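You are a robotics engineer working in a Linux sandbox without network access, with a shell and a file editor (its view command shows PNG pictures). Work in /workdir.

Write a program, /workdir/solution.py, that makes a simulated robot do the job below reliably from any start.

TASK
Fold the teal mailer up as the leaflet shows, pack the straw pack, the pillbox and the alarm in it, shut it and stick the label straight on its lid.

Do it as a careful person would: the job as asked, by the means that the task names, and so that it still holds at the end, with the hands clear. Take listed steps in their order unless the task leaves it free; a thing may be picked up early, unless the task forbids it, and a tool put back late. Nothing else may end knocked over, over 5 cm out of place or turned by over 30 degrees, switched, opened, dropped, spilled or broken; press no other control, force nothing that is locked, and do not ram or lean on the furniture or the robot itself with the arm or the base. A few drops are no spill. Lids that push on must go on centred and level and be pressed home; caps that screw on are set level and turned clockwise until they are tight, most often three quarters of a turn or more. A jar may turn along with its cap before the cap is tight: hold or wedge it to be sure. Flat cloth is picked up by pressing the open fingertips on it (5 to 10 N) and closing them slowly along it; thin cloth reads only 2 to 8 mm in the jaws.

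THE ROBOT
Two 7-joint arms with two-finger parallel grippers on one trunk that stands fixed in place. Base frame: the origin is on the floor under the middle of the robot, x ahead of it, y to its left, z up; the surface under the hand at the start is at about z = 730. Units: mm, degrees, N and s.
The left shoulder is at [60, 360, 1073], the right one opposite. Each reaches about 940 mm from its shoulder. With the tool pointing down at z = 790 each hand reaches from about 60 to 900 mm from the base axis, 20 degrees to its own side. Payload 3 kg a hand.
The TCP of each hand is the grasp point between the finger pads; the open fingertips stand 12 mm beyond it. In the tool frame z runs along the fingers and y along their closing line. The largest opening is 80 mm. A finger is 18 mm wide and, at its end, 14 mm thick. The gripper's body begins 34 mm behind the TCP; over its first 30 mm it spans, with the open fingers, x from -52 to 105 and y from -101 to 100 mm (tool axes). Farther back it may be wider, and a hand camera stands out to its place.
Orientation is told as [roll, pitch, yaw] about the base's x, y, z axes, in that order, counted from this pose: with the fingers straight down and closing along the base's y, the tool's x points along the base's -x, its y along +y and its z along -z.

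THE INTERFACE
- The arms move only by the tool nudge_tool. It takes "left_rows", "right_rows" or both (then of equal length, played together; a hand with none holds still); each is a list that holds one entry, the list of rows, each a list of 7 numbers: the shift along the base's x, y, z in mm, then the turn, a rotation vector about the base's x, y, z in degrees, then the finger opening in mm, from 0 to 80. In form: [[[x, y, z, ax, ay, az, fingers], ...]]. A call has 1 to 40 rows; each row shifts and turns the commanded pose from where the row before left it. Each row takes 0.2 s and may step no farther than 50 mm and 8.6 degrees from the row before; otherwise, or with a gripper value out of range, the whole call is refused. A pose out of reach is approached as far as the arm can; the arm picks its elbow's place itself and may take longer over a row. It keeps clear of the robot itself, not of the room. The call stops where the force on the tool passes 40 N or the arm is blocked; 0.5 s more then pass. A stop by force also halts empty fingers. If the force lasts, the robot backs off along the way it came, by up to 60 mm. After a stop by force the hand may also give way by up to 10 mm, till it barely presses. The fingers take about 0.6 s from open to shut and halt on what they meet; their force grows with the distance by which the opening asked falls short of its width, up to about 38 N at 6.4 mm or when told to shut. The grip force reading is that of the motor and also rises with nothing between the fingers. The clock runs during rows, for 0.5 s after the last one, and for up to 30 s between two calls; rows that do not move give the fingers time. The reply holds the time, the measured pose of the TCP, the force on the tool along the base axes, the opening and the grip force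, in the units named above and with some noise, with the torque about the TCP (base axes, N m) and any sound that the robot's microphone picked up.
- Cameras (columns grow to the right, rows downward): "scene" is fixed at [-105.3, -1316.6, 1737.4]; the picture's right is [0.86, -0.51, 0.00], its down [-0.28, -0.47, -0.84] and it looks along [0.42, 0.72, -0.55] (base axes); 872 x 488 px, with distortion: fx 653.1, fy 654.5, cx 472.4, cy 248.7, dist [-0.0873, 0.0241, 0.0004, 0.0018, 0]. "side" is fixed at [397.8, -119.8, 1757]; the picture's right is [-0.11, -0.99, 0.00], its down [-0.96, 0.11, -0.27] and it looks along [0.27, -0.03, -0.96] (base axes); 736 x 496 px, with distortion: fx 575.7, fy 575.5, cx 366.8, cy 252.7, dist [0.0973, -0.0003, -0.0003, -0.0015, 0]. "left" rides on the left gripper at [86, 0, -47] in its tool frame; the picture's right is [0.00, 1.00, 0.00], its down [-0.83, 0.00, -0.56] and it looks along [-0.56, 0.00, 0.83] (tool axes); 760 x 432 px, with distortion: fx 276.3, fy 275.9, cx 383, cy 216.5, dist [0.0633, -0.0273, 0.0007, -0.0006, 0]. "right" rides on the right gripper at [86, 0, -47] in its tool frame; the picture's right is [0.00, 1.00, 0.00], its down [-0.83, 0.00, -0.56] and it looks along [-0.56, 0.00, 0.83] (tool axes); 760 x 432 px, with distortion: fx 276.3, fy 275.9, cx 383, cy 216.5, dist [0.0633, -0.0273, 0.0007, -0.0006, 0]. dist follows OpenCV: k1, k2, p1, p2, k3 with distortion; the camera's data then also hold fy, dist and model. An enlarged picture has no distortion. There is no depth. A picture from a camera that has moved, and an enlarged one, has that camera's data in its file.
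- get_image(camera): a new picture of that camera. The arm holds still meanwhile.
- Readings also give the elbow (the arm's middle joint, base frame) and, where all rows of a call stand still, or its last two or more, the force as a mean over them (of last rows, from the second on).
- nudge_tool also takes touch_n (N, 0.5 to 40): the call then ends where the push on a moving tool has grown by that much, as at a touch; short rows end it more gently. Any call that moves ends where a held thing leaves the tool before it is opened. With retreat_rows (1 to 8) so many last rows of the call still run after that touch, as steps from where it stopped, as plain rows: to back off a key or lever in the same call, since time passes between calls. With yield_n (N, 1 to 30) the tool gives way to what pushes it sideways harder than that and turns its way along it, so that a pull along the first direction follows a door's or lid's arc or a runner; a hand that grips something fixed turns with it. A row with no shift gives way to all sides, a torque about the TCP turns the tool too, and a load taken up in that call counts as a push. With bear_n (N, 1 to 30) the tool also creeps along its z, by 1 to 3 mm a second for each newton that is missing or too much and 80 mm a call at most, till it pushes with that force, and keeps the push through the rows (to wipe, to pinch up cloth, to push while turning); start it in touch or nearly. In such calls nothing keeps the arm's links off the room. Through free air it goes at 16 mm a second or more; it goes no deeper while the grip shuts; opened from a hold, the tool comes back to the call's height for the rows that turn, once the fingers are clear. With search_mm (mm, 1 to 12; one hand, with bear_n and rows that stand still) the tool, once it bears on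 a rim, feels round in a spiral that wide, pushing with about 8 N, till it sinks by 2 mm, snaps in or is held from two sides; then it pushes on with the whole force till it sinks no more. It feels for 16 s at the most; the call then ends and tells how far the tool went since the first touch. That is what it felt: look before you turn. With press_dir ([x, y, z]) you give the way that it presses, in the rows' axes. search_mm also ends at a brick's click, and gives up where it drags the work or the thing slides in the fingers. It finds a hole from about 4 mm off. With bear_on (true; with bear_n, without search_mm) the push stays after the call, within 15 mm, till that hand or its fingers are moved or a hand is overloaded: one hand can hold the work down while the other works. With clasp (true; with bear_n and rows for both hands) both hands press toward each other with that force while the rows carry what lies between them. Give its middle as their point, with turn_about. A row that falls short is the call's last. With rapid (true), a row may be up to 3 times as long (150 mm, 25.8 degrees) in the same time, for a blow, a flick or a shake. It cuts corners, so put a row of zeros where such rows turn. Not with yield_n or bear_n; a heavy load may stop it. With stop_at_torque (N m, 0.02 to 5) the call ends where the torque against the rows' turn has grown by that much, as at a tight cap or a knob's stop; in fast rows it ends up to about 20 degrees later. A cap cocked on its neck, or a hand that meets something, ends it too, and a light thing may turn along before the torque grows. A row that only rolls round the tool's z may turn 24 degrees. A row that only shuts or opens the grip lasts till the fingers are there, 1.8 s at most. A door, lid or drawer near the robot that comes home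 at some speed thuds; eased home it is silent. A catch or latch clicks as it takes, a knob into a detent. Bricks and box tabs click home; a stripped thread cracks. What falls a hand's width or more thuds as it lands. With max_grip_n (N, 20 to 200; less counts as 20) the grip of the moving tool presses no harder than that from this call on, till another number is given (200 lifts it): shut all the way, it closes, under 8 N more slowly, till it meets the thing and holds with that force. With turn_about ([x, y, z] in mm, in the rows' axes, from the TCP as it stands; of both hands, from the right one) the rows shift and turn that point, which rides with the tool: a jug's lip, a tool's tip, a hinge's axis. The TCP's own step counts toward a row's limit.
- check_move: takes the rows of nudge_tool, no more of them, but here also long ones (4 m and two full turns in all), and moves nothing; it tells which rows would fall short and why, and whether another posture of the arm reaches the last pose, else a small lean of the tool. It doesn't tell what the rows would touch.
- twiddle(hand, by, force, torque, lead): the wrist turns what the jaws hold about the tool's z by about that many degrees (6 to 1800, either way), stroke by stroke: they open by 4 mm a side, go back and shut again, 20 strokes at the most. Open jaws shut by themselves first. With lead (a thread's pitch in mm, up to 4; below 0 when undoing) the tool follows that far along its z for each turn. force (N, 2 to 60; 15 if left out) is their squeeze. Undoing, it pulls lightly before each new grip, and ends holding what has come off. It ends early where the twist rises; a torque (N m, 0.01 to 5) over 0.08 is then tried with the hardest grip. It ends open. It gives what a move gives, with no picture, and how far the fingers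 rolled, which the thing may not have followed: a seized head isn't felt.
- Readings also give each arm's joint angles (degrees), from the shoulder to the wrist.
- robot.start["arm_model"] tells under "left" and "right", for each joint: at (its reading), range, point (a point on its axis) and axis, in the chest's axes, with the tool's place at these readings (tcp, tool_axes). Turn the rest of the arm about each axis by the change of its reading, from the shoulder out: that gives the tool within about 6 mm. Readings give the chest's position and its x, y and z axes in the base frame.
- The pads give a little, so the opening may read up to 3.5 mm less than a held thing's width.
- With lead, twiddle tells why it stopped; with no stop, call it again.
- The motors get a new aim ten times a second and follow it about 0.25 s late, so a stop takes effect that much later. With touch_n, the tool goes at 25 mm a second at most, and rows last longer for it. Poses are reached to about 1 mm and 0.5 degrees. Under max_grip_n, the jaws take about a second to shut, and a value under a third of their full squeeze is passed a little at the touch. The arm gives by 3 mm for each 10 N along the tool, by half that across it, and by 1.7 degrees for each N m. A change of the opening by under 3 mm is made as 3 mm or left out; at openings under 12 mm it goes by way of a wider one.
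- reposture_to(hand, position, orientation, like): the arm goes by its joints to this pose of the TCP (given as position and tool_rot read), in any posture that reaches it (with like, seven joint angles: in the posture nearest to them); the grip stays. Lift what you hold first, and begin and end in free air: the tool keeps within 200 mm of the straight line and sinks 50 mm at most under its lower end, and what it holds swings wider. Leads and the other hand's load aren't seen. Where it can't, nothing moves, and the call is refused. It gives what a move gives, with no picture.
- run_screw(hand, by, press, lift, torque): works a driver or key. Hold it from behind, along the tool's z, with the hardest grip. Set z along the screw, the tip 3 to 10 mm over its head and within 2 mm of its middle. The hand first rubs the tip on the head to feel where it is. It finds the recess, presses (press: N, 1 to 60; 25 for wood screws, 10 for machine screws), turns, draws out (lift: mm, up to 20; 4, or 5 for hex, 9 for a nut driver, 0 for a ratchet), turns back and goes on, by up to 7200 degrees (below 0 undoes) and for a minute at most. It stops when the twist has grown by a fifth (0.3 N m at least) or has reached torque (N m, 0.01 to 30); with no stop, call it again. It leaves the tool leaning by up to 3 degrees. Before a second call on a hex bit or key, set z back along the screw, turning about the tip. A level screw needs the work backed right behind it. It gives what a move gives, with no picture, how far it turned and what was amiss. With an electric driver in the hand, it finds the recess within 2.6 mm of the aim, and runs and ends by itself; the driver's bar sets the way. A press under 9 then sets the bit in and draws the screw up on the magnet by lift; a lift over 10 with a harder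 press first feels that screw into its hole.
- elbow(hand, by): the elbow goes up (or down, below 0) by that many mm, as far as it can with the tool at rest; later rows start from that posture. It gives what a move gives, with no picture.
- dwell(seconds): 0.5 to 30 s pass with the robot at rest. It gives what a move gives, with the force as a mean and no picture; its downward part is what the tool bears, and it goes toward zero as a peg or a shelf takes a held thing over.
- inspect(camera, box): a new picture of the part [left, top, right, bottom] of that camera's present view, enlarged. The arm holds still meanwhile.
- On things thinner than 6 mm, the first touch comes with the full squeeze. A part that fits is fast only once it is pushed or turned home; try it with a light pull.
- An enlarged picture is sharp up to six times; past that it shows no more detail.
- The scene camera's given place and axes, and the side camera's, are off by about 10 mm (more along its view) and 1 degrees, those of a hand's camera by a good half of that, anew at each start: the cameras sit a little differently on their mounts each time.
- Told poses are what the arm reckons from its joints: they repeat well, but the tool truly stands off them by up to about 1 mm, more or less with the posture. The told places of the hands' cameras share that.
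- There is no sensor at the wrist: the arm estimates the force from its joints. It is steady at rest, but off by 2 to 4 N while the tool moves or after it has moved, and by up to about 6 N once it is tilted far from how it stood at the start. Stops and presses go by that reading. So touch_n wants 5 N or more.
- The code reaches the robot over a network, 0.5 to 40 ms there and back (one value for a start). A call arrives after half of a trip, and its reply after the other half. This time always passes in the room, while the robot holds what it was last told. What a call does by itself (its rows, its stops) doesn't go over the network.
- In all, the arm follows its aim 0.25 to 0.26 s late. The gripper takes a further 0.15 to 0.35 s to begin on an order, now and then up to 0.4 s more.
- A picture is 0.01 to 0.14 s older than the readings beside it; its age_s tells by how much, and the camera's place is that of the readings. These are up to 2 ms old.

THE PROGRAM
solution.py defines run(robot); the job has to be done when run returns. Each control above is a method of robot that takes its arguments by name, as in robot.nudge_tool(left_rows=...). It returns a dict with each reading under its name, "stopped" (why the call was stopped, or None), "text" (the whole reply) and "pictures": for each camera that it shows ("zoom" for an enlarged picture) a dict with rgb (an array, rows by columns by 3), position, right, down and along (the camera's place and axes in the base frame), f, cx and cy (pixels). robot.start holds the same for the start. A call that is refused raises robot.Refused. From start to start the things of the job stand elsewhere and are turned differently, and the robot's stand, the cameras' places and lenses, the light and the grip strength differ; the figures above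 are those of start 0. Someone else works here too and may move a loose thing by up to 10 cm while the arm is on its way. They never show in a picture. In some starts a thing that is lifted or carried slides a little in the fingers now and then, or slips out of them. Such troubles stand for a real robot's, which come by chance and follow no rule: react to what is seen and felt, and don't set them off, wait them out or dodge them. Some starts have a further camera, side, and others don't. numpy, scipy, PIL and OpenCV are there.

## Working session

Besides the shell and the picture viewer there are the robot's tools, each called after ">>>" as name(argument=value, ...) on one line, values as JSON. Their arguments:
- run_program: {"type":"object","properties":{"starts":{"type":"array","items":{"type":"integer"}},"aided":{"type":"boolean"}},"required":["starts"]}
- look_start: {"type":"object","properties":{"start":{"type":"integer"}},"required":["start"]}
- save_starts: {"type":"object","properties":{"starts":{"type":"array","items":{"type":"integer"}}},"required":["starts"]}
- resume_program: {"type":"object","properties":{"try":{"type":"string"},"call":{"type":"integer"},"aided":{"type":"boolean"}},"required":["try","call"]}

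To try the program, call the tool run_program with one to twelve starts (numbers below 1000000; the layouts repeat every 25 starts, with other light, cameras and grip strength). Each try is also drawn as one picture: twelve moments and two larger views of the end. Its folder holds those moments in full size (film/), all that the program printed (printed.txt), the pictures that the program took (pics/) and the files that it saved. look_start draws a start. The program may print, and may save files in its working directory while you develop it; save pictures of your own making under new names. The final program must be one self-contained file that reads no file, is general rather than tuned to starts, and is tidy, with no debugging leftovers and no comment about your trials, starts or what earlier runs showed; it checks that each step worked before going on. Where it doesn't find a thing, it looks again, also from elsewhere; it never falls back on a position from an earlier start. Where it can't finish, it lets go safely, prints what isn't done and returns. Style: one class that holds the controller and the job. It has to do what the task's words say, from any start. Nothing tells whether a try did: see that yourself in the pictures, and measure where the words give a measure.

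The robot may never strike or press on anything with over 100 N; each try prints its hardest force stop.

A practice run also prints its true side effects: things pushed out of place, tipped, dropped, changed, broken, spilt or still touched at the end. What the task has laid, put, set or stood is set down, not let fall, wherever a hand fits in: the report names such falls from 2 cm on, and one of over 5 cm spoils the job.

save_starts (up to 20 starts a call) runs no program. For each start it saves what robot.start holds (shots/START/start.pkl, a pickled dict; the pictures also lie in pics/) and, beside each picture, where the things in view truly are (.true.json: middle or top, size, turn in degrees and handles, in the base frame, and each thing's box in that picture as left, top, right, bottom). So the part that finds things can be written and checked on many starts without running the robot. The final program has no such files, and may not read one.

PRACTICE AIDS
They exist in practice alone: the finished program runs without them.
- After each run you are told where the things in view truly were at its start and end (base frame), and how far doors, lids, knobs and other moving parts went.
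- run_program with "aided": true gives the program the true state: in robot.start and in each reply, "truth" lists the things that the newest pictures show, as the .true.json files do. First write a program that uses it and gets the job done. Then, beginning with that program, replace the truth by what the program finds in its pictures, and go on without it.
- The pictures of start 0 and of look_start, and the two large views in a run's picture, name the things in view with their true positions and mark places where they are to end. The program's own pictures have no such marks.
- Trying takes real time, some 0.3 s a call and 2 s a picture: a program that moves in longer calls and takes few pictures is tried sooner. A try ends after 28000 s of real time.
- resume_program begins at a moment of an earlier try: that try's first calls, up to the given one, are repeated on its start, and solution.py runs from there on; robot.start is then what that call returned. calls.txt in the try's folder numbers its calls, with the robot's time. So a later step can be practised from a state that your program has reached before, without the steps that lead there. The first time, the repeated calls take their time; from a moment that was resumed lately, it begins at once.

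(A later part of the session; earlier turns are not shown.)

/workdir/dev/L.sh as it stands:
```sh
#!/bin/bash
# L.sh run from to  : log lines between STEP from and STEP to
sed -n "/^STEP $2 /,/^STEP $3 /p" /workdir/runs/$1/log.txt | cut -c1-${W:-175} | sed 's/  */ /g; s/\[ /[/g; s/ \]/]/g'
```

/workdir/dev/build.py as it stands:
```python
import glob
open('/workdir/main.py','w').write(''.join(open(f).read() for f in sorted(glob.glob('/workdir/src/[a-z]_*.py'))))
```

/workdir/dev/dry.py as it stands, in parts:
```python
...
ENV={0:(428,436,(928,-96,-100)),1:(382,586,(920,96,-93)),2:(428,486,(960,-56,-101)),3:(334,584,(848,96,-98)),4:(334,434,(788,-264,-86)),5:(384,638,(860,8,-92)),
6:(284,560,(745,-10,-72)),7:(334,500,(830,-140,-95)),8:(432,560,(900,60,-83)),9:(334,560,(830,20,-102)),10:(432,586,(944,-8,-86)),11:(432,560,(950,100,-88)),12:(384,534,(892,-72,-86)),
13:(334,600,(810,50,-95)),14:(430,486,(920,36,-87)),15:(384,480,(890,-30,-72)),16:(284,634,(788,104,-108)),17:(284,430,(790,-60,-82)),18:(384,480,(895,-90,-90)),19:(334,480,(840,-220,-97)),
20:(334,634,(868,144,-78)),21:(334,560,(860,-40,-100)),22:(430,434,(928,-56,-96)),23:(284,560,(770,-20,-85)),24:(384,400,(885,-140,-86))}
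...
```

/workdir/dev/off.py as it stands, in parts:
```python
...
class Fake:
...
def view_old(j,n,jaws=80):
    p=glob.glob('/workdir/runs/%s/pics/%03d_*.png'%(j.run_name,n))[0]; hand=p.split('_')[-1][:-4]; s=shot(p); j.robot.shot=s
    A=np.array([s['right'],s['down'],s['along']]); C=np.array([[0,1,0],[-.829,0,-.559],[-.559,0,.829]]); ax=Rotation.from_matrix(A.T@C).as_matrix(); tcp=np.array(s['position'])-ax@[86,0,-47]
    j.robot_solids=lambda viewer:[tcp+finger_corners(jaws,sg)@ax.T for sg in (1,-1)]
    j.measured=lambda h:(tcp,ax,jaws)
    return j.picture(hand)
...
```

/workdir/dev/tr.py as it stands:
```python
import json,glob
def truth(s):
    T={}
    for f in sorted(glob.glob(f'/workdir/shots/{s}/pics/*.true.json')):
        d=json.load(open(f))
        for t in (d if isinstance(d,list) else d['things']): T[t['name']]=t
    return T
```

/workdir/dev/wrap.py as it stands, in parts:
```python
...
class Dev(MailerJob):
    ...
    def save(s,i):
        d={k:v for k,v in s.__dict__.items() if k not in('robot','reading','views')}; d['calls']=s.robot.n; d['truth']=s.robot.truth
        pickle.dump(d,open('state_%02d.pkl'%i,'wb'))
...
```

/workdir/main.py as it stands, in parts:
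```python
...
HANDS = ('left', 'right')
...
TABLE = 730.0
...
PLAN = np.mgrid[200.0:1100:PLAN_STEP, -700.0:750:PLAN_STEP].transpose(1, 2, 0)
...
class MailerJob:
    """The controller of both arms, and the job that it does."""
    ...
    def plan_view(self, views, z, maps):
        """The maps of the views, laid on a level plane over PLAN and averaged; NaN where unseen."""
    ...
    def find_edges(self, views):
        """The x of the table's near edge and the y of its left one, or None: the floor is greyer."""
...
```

>>> resume_program(try="070_start1", call=296, aided=true)

```text
start 1: the program ran to its end; ended at 739 s after 25 calls; force stops 0; side effects: none; picture: runs/076_start1/film.png
truly, at the start (base frame, mm): teal mailer middle [587.0, 11.0, 731.0], turned -77.0 degrees; straw pack middle [718.0, 434.0, 738.0], turned -97.0 degrees; teal mailer inside top [591.0, 12.0, 733.0], turned -77.0 degrees; pillbox middle [807.0, 318.0, 738.0], turned 124.0 degrees; alarm middle [572.0, 371.0, 737.0], turned -153.0 degrees; label middle [725.0, -372.0, 805.0], turned -102.0 degrees; teal mailer left inner wall middle [544.0, 200.0, 731.0], turned to -0.0 degrees (shut 90.0, open 0.0); teal mailer left wall top middle [552.0, 167.0, 731.0], turned to -0.0 degrees (shut 90.0, open 0.0); teal mailer left outer wall middle [559.0, 133.0, 731.0], turned to -0.0 degrees (shut 90.0, open 0.0); teal mailer left front ear middle [483.0, 103.0, 731.0], turned to -0.0 degrees (shut 90.0, open 0.0); teal mailer front wall middle [506.0, -7.0, 731.0], turned to 0.0 degrees (shut 90.0, open 0.0); teal mailer right front ear middle [532.0, -116.0, 731.0], turned to -0.0 degrees (shut 90.0, open 0.0); teal mailer left back ear middle [642.0, 139.0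, 731.0], turned to 0.0 degrees (shut 90.0, open 0.0); teal mailer right outer wall middle [614.0, -111.0, 731.0], turned to -0.0 degrees (shut 90.0, open 0.0); teal mailer left lid wing middle [724.0, 150.0, 731.0], turned to 0.0 degrees (shut 90.0, open 0.0); teal mailer right wall top middle [622.0, -145.0, 731.0], turned to -0.0 degrees (shut 90.0, open 0.0)
truly, at the end (base frame, mm): teal mailer middle [540.0, -54.0, 731.0], turned -95.0 degrees; straw pack middle [718.0, 434.0, 738.0], turned -97.0 degrees; teal mailer inside top [544.0, -55.0, 733.0], turned -95.0 degrees; pillbox middle [807.0, 318.0, 738.0], turned 124.0 degrees; alarm middle [572.0, 371.0, 737.0], turned -153.0 degrees; label middle [725.0, -372.0, 805.0], turned -102.0 degrees; teal mailer right lid wing middle [586.0, -163.0, 844.0], turned to -1.0 degrees (shut 90.0, open 0.0); teal mailer left lid wing middle [603.0, 46.0, 844.0], turned to -0.1 degrees (shut 90.0, open 0.0); teal mailer tuck flap middle [598.0, -59.0, 922.0], turned to -0.0 degrees (shut 90.0, open 0.0); teal mailer right wall top middle [532.0, -144.0, 795.0], turned to 83.0 degrees (shut 90.0, open 0.0); teal mailer left wall top middle [547.0, 36.0, 794.0], turned to 91.6 degrees (shut 90.0, open 0.0); teal mailer lid middle [594.0, -59.0, 844.0], turned to -2.0 degrees (shut 90.0, open 0.0); teal mailer right outer wall middle [532.0, -147.0, 763.0], turned to 89.6 degrees (shut 90.0, open 0.0); teal mailer left outer wall middle [548.0, 39.0, 763.0], turned to 89.6 degrees (shut 90.0, open 0.0); teal mailer right inner wall middle [533.0, -140.0, 765.0], turned to 96.3 degrees (shut 90.0, open 0.0); teal mailer left inner wall middle [547.0, 32.0, 764.0], turned to 87.7 degrees (shut 90.0, open 0.0)
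truly, parts that move: teal mailer left inner wall turns from 90 (shut) to 0 (open) degrees: -0 at the start, -0 to 110.1 on the way, 87.7 at the end; teal mailer left wall top turns from 90 (shut) to 0 (open) degrees: -0 at the start, -0 to 98.1 on the way, 91.6 at the end; teal mailer left outer wall turns from 90 (shut) to 0 (open) degrees: -0 at the start, -0 to 90.4 on the way, 89.6 at the end; teal mailer left front ear turns from 90 (shut) to 0 (open) degrees: -0 at the start, -0 to 91.2 on the way, 89.4 at the end; teal mailer front wall turns from 90 (shut) to 0 (open) degrees: 0 at the start, 0 to 90.8 on the way, 90 at the end; teal mailer right front ear turns from 90 (shut) to 0 (open) degrees: -0 at the start, -0 to 92.6 on the way, 89.5 at the end; teal mailer left back ear turns from 90 (shut) to 0 (open) degrees: 0 at the start, 0 to 90.1 on the way, 89.4 at the end; teal mailer right outer wall turns from 90 (shut) to 0 (open) degrees: -0 at the start, -0 to 90.4 on the way, 89.6 at the end
(partial run: steps 9..9 only)
The mailer is folded, packed, shut and labelled.
```

```bash
cd /workdir; W=200 dev/L.sh 076_start1 9 10 | head -40
```

```text
STEP 9 roll the left side over call 256 t 688.1
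 look c259 t689 [538.4 -52.8 -94.3] err [0.2 0.7 -0.] share 0.70 fw 92/88 bw 88/88 l -0/-2 rwt 90/83 riw 90/96 *low 52/52 *lwt 105/53 *liw 92/55 cpu 1
 pinch c264 r F[0 -1 1] [1.3 -0.6 0.1] riw 96 rwt 83 
 approach c266 l[-120 -24 56] e[0 0 0] F[0 -1 0] g80/0 r F[0 -1 1] [1.2 -0.1 -0.] lwt 57 liw 59 riw 96 rwt 83 
 over c267 l[-74 -23 27] e[0 -1 -2] F[0 1 1] g43/1 r F[0 1 2] [1.2 -0.1 -0.] liw 73 low 88 lwt 69 riw 96 rwt 83 
 feel c268 l[-74 -23 27] e[0 -1 -2] F[0 1 1] g43/1 r F[0 1 2] [1.2 -0.1 -0.] liw 72 low 87 lwt 69 riw 96 rwt 83 
 feel c272 l[-89 -22 24] e[0 0 -2] F[-1 1 -1] g9/6 [1.2 0.6 -0.2] liw 110 low 90 lwt 70 
 SOUND call 273 heard: click
 bear c273 l[-88 -20 19] e[0 0 10] F[-5 -3 29] g10/6 [2.1 1.4 -0.3] low 90 lwt 92 
 bear c275 l[-86 -19 19] e[0 0 10] F[-5 -8 31] g20/0 [2.4 2.2 -0.5] liw 88 low 90 lwt 92 
 leave c277 l[-192 -41 129] e[-1 -1 -1] F[0 0 0] g36/0 [1.1 1.7 -0.7] lwt 92 low 90 rwt 83 
 look c281 t739 [539.4 -54.4 -94.8] err [-0.4 0.5 -0.1] share 0.87 fw 91/90 bw 88/89 l -1/-2 rwt 90/83 riw 90/96 *low 90/90 *lwt 90/92 *liw 90/88 cpu 1
END call 281 t 738.7 real 58
```

```bash
cd /workdir; cut -c1-200 runs/070_start16/log.txt | head -30; ls runs/070_start16/pics | head -40; cat dev/tile.py
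```

```text
STEP 0 find the things call 0 t 0.0
FAILED find the things RuntimeError('not everything was found')
END call 21 t 14.8 real 21
000_left.json
000_left.png
000_right.json
000_right.png
000_scene.json
000_scene.png
000_side.json
000_side.png
003_left.json
003_left.png
004_right.json
004_right.png
007_left.json
007_left.png
008_right.json
008_right.png
011_left.json
011_left.png
012_right.json
012_right.png
014_left.json
014_left.png
015_right.json
015_right.png
019_left.json
019_left.png
020_right.json
020_right.png
022_left.json
022_left.png
023_right.json
023_right.png
import sys,cv2,numpy as np,os
# tile.py out cols width files...
out=sys.argv[1]; cols=int(sys.argv[2]); w=int(sys.argv[3]); fs=sys.argv[4:]
ims=[]
for f in fs:
    im=cv2.imread(f); h=int(im.shape[0]*w/im.shape[1]); im=cv2.resize(im,(w,h),interpolation=cv2.INTER_AREA)
    cv2.putText(im,os.path.basename(f)[:-4],(3,14),0,0.5,(0,0,255),1); ims.append(im)
rows=[]
for i in range(0,len(ims),cols):
    r=ims[i:i+cols]; H=max(a.shape[0] for a in r)
    R=np.zeros((H,w*cols,3),np.uint8)
    for j,a in enumerate(r): R[:a.shape[0],j*w:(j+1)*w]=a
    rows.append(R)
cv2.imwrite(out,np.vstack(rows))
```

```bash
cd /workdir; python dev/tile.py pics/t.png 2 700 runs/070_start16/pics/00[3478]_*.png
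```

```text
(no output)
```

View /workdir/pics/t.png

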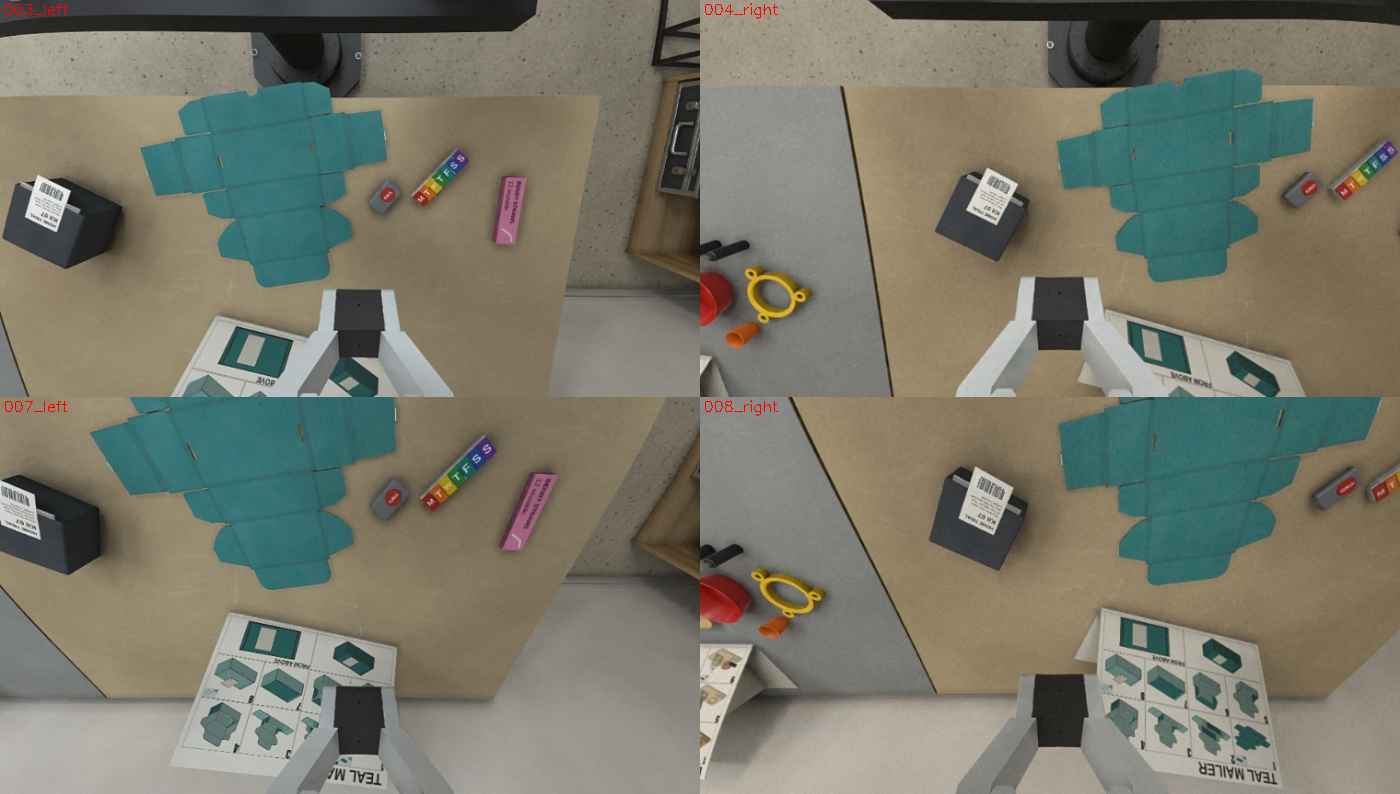

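```bash
cd /workdir/dev; cat > t_e2.py <<'EOF'
import sys,glob,warnings; from off import *
from dry import ENV
warnings.simplefilter('ignore')
def old_views(run):
    j=MailerJob.__new__(MailerJob); j.robot=Fake(); j.gains={}; j.mounts={h:np.zeros(6) for h in HANDS}; j.leaflet=None; j.run_name=run
    ps=sorted(p for p in glob.glob('/workdir/runs/%s/pics/*.png'%run) if not p.split('/')[-1].startswith('000') and p.endswith(('left.png','right.png')))[:4]
    return j,[view_old(j,int(p.split('/')[-1][:3]),0) for p in ps]
def profile(strip):
    d=np.nan_to_num(strip[3:]-strip[:-3]); m=np.median(d,1)
    return m
for run in sys.argv[1:]:
    n=int(run.split('start')[1])%25; j,views=old_views(run)
    L=np.dstack([j.plan_view(views,TABLE,[np.log(v['rgb'][...,c]+5) for v in views]) for c in range(3)])
    xs,ys=PLAN[:,0,0],PLAN[0,:,1]
    m=profile(L[xs<560][:,np.abs(ys)<400]); w=m[:,0]-m[:,2]; b=m.mean(1); nn=np.linalg.norm(m,axis=1)
    far=np.abs(np.arange(len(w))-w.argmax())>5
    print(run,ENV[n][:2],'now',j.find_edges(views),'| warm',xs[0]+(w.argmax()+1.5)*4,'%.3f %.3f'%(w.max(),w[far].max()),'bright %.3f'%b[w.argmax()],end=' ')
    front=xs[0]+(w.argmax()+1.5)*4
    m=profile(L[np.abs(xs-front-190)<170][:,ys>300].transpose(1,0,2)[::-1]); w=m[:,0]-m[:,2]; far=np.abs(np.arange(len(w))-w.argmax())>5
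    print('| left',ys[-1]-(w.argmax()+1.5)*4,'%.3f %.3f'%(w.max(),w[far].max()),'bright %.3f'%m.mean(1)[w.argmax()])
EOF
OMP_NUM_THREADS=1 python t_e2.py $(cd ../runs; ls -d 061* 062* 063* 070*)
```

```text
061_start100 (428, 436) now (np.float64(428.0), np.float64(432.0)) | warm 426.0 0.073 0.032 bright 0.072 | left 430.0 0.121 0.059 bright 0.147
061_start101 (382, 586) now (np.float64(388.0), np.float64(600.0)) | warm 386.0 0.077 0.059 bright 0.037 | left 602.0 0.110 0.071 bright 0.106
061_start102 (428, 486) now (None, None) | warm 434.0 0.090 0.081 bright 0.131 | left 486.0 0.109 0.046 bright 0.104
061_start103 (334, 584) now (np.float64(340.0), np.float64(584.0)) | warm 342.0 0.072 0.024 bright 0.118 | left 690.0 0.121 0.107 bright 0.050
061_start104 (334, 434) now (np.float64(336.0), np.float64(436.0)) | warm 338.0 0.114 0.036 bright 0.165 | left 434.0 0.127 0.100 bright 0.070
061_start105 (384, 638) now (np.float64(388.0), np.float64(640.0)) | warm 390.0 0.093 0.064 bright 0.084 | left 642.0 0.108 0.084 bright 0.156
061_start110 (432, 586) now (np.float64(436.0), np.float64(584.0)) | warm 218.0 0.055 0.039 bright 0.406 | left 698.0 0.243 0.150 bright 0.346
061_start112 (384, 534) now (np.float64(380.0), np.float64(528.0)) | warm 382.0 0.116 0.112 bright 0.143 | left 526.0 0.122 0.074 bright 0.109
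061_start114 (430, 486) now (np.float64(428.0), np.float64(484.0)) | warm 430.0 0.101 0.023 bright 0.149 | left 482.0 0.124 0.105 bright 0.103
061_start116 (284, 634) now (np.float64(280.0), np.float64(636.0)) | warm 206.0 0.026 0.019 bright 0.801 | left 634.0 0.106 0.026 bright 0.129
061_start120 (334, 634) now (np.float64(336.0), np.float64(624.0)) | warm 334.0 0.107 0.094 bright 0.065 | left 702.0 0.111 0.102 bright 0.057
061_start122 (430, 434) now (np.float64(432.0), np.float64(428.0)) | warm 434.0 0.097 0.024 bright 0.149 | left 430.0 0.119 0.110 bright 0.129
062_start125 (428, 436) now (np.float64(420.0), np.float64(444.0)) | warm 422.0 0.182 0.007 bright 0.015 | left 442.0 0.060 0.012 bright 0.065
062_start126 (382, 586) now (np.float64(384.0), np.float64(580.0)) | warm 386.0 0.116 0.009 bright 0.167 | left 582.0 0.119 0.013 bright 0.144
062_start127 (428, 486) now (np.float64(424.0), np.float64(492.0)) | warm 426.0 0.119 0.021 bright 0.121 | left 494.0 0.111 0.007 bright 0.186
062_start128 (334, 584) now (np.float64(332.0), np.float64(576.0)) | warm 330.0 0.081 0.006 bright 0.091 | left 578.0 0.120 0.092 bright 0.094
063_start1 (382, 586) now (np.float64(376.0), np.float64(584.0)) | warm 374.0 0.119 0.011 bright 0.042 | left 582.0 0.125 0.007 bright 0.042
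063_start5 (384, 638) now (np.float64(384.0), np.float64(628.0)) | warm 386.0 0.135 0.007 bright 0.130 | left 630.0 0.117 0.010 bright 0.209
063_start7 (334, 500) now (None, None) | warm 318.0 0.015 0.014 bright 0.016 | left 526.0 0.130 0.024 bright 0.088
063_start8 (432, 560) now (np.float64(416.0), np.float64(520.0)) | warm 414.0 0.129 0.009 bright -0.019 | left 518.0 0.098 0.030 bright 0.109
070_start1 (382, 586) now (np.float64(376.0), np.float64(584.0)) | warm 378.0 0.116 0.005 bright 0.166 | left 582.0 0.126 0.006 bright 0.051
070_start12 (384, 534) now (np.float64(384.0), np.float64(528.0)) | warm 382.0 0.136 0.008 bright 0.169 | left 526.0 0.109 0.063 bright 0.099
070_start16 (284, 634) now (None, None) | warm 282.0 0.029 0.023 bright 0.032 | left 638.0 0.119 0.013 bright 0.120
070_start7 (334, 500) now (np.float64(332.0), np.float64(524.0)) | warm 330.0 0.039 0.013 bright 0.011 | left 526.0 0.131 0.023 bright 0.088
```

```bash
cd /workdir/dev; cat > t_e3.py <<'EOF'
import sys; sys.argv=sys.argv[:1]
from t_e2 import *
ims=[]
for run in ('070_start16','063_start7'):
    j,views=old_views(run)
    rgb=np.dstack([j.plan_view(views,TABLE,[v['rgb'][...,c] for v in views]) for c in range(3)])[:130]
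    w=np.log((rgb[...,0]+5)/(rgb[...,2]+5))
    ims+=[cv2.resize(np.nan_to_num(i),None,fx=2,fy=2,interpolation=0) for i in (rgb,np.dstack([w*500]*3))]
    print(np.round(np.nanmedian(w[10:45][:,75:275],1),2).tolist())
save('/workdir/pics/t.png',ims)
EOF
OMP_NUM_THREADS=1 python t_e3.py
```

```text
[0.2, 0.2, 0.2, 0.2, 0.2, 0.2, 0.2, 0.2, 0.2, 0.22, 0.26, 0.27, 0.27, 0.3, 0.34, 0.34, 0.33, 0.33, 0.33, 0.33, 0.34, 0.34, 0.33, 0.33, 0.33, 0.34, 0.35, 0.34, 0.32, 0.26, 0.02, -0.02, -0.04, -0.14, -0.41]
[0.2, 0.2, 0.2, 0.2, 0.2, 0.2, 0.2, 0.2, 0.2, 0.21, 0.21, 0.21, 0.21, 0.21, 0.21, 0.21, 0.22, 0.22, 0.22, 0.22, 0.22, 0.23, 0.28, 0.29, 0.31, 0.35, 0.36, 0.36, 0.36, 0.36, 0.36, 0.36, 0.36, 0.36, 0.36]
```

View /workdir/pics/t.png

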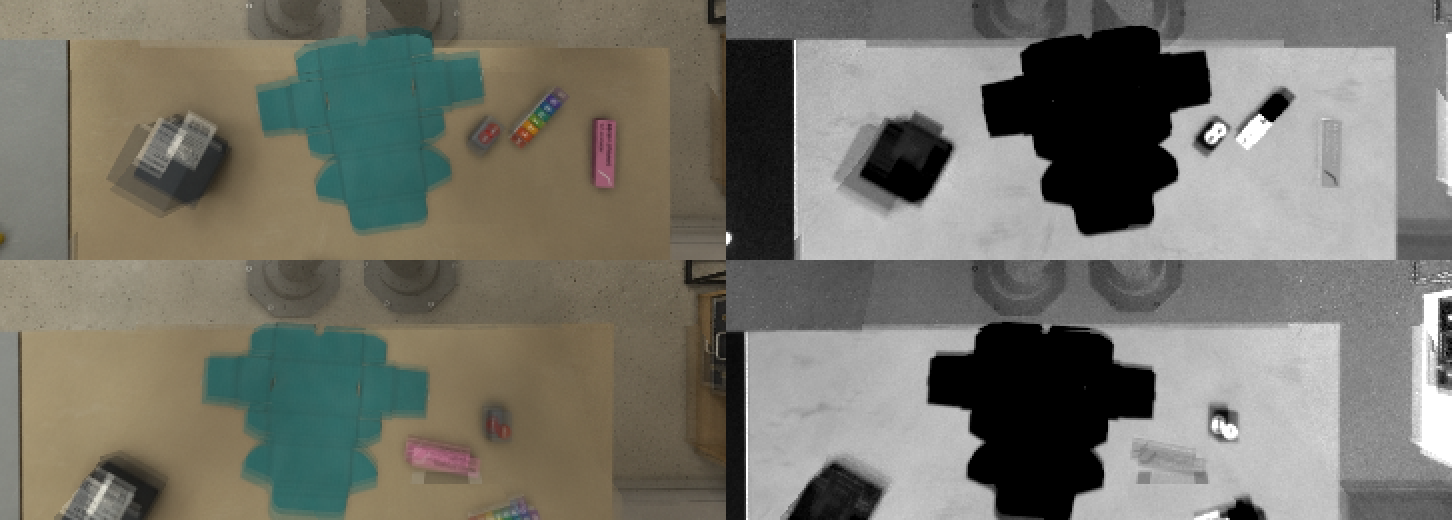

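```bash
cd /workdir; wc -l src/*.py; grep -n "def " src/f_see.py
```

```text
   384 src/a_head.py
   260 src/b_arm.py
   346 src/c_paths.py
   302 src/e_move.py
   279 src/f_see.py
   143 src/g_plan.py
   478 src/h_job.py
  2192 total
4:    def picture(self, hand):
28:    def robot_solids(self, viewer):
42:    def search_mailer(self, views, places, hinges):
48:        def score(values):
65:    def fit_mailer(self, views, calibrate=False):
75:        def state(values):
80:        def misses(values):
97:    def plan_view(self, views, z, maps):
106:    def find_blank(self, views):
113:    def find_edges(self, views):
115:        def first_rise(strip):
129:    def find_leaflet(self, views):
135:        def score(place):
144:    def find_thing(self, name, views, about=None):
170:    def find_held(self, name, views, hand, corners):
174:        def corners_at(slide):
180:    def find_ear(self, ear):
188:        def score(angle):
200:    def overview(self, x):
210:    def survey(self):
240:    def locate(self, name):
251:    def look(self, expected=()):
273:    def loose_items(self):
276:    def off_mailer(self, place):
```

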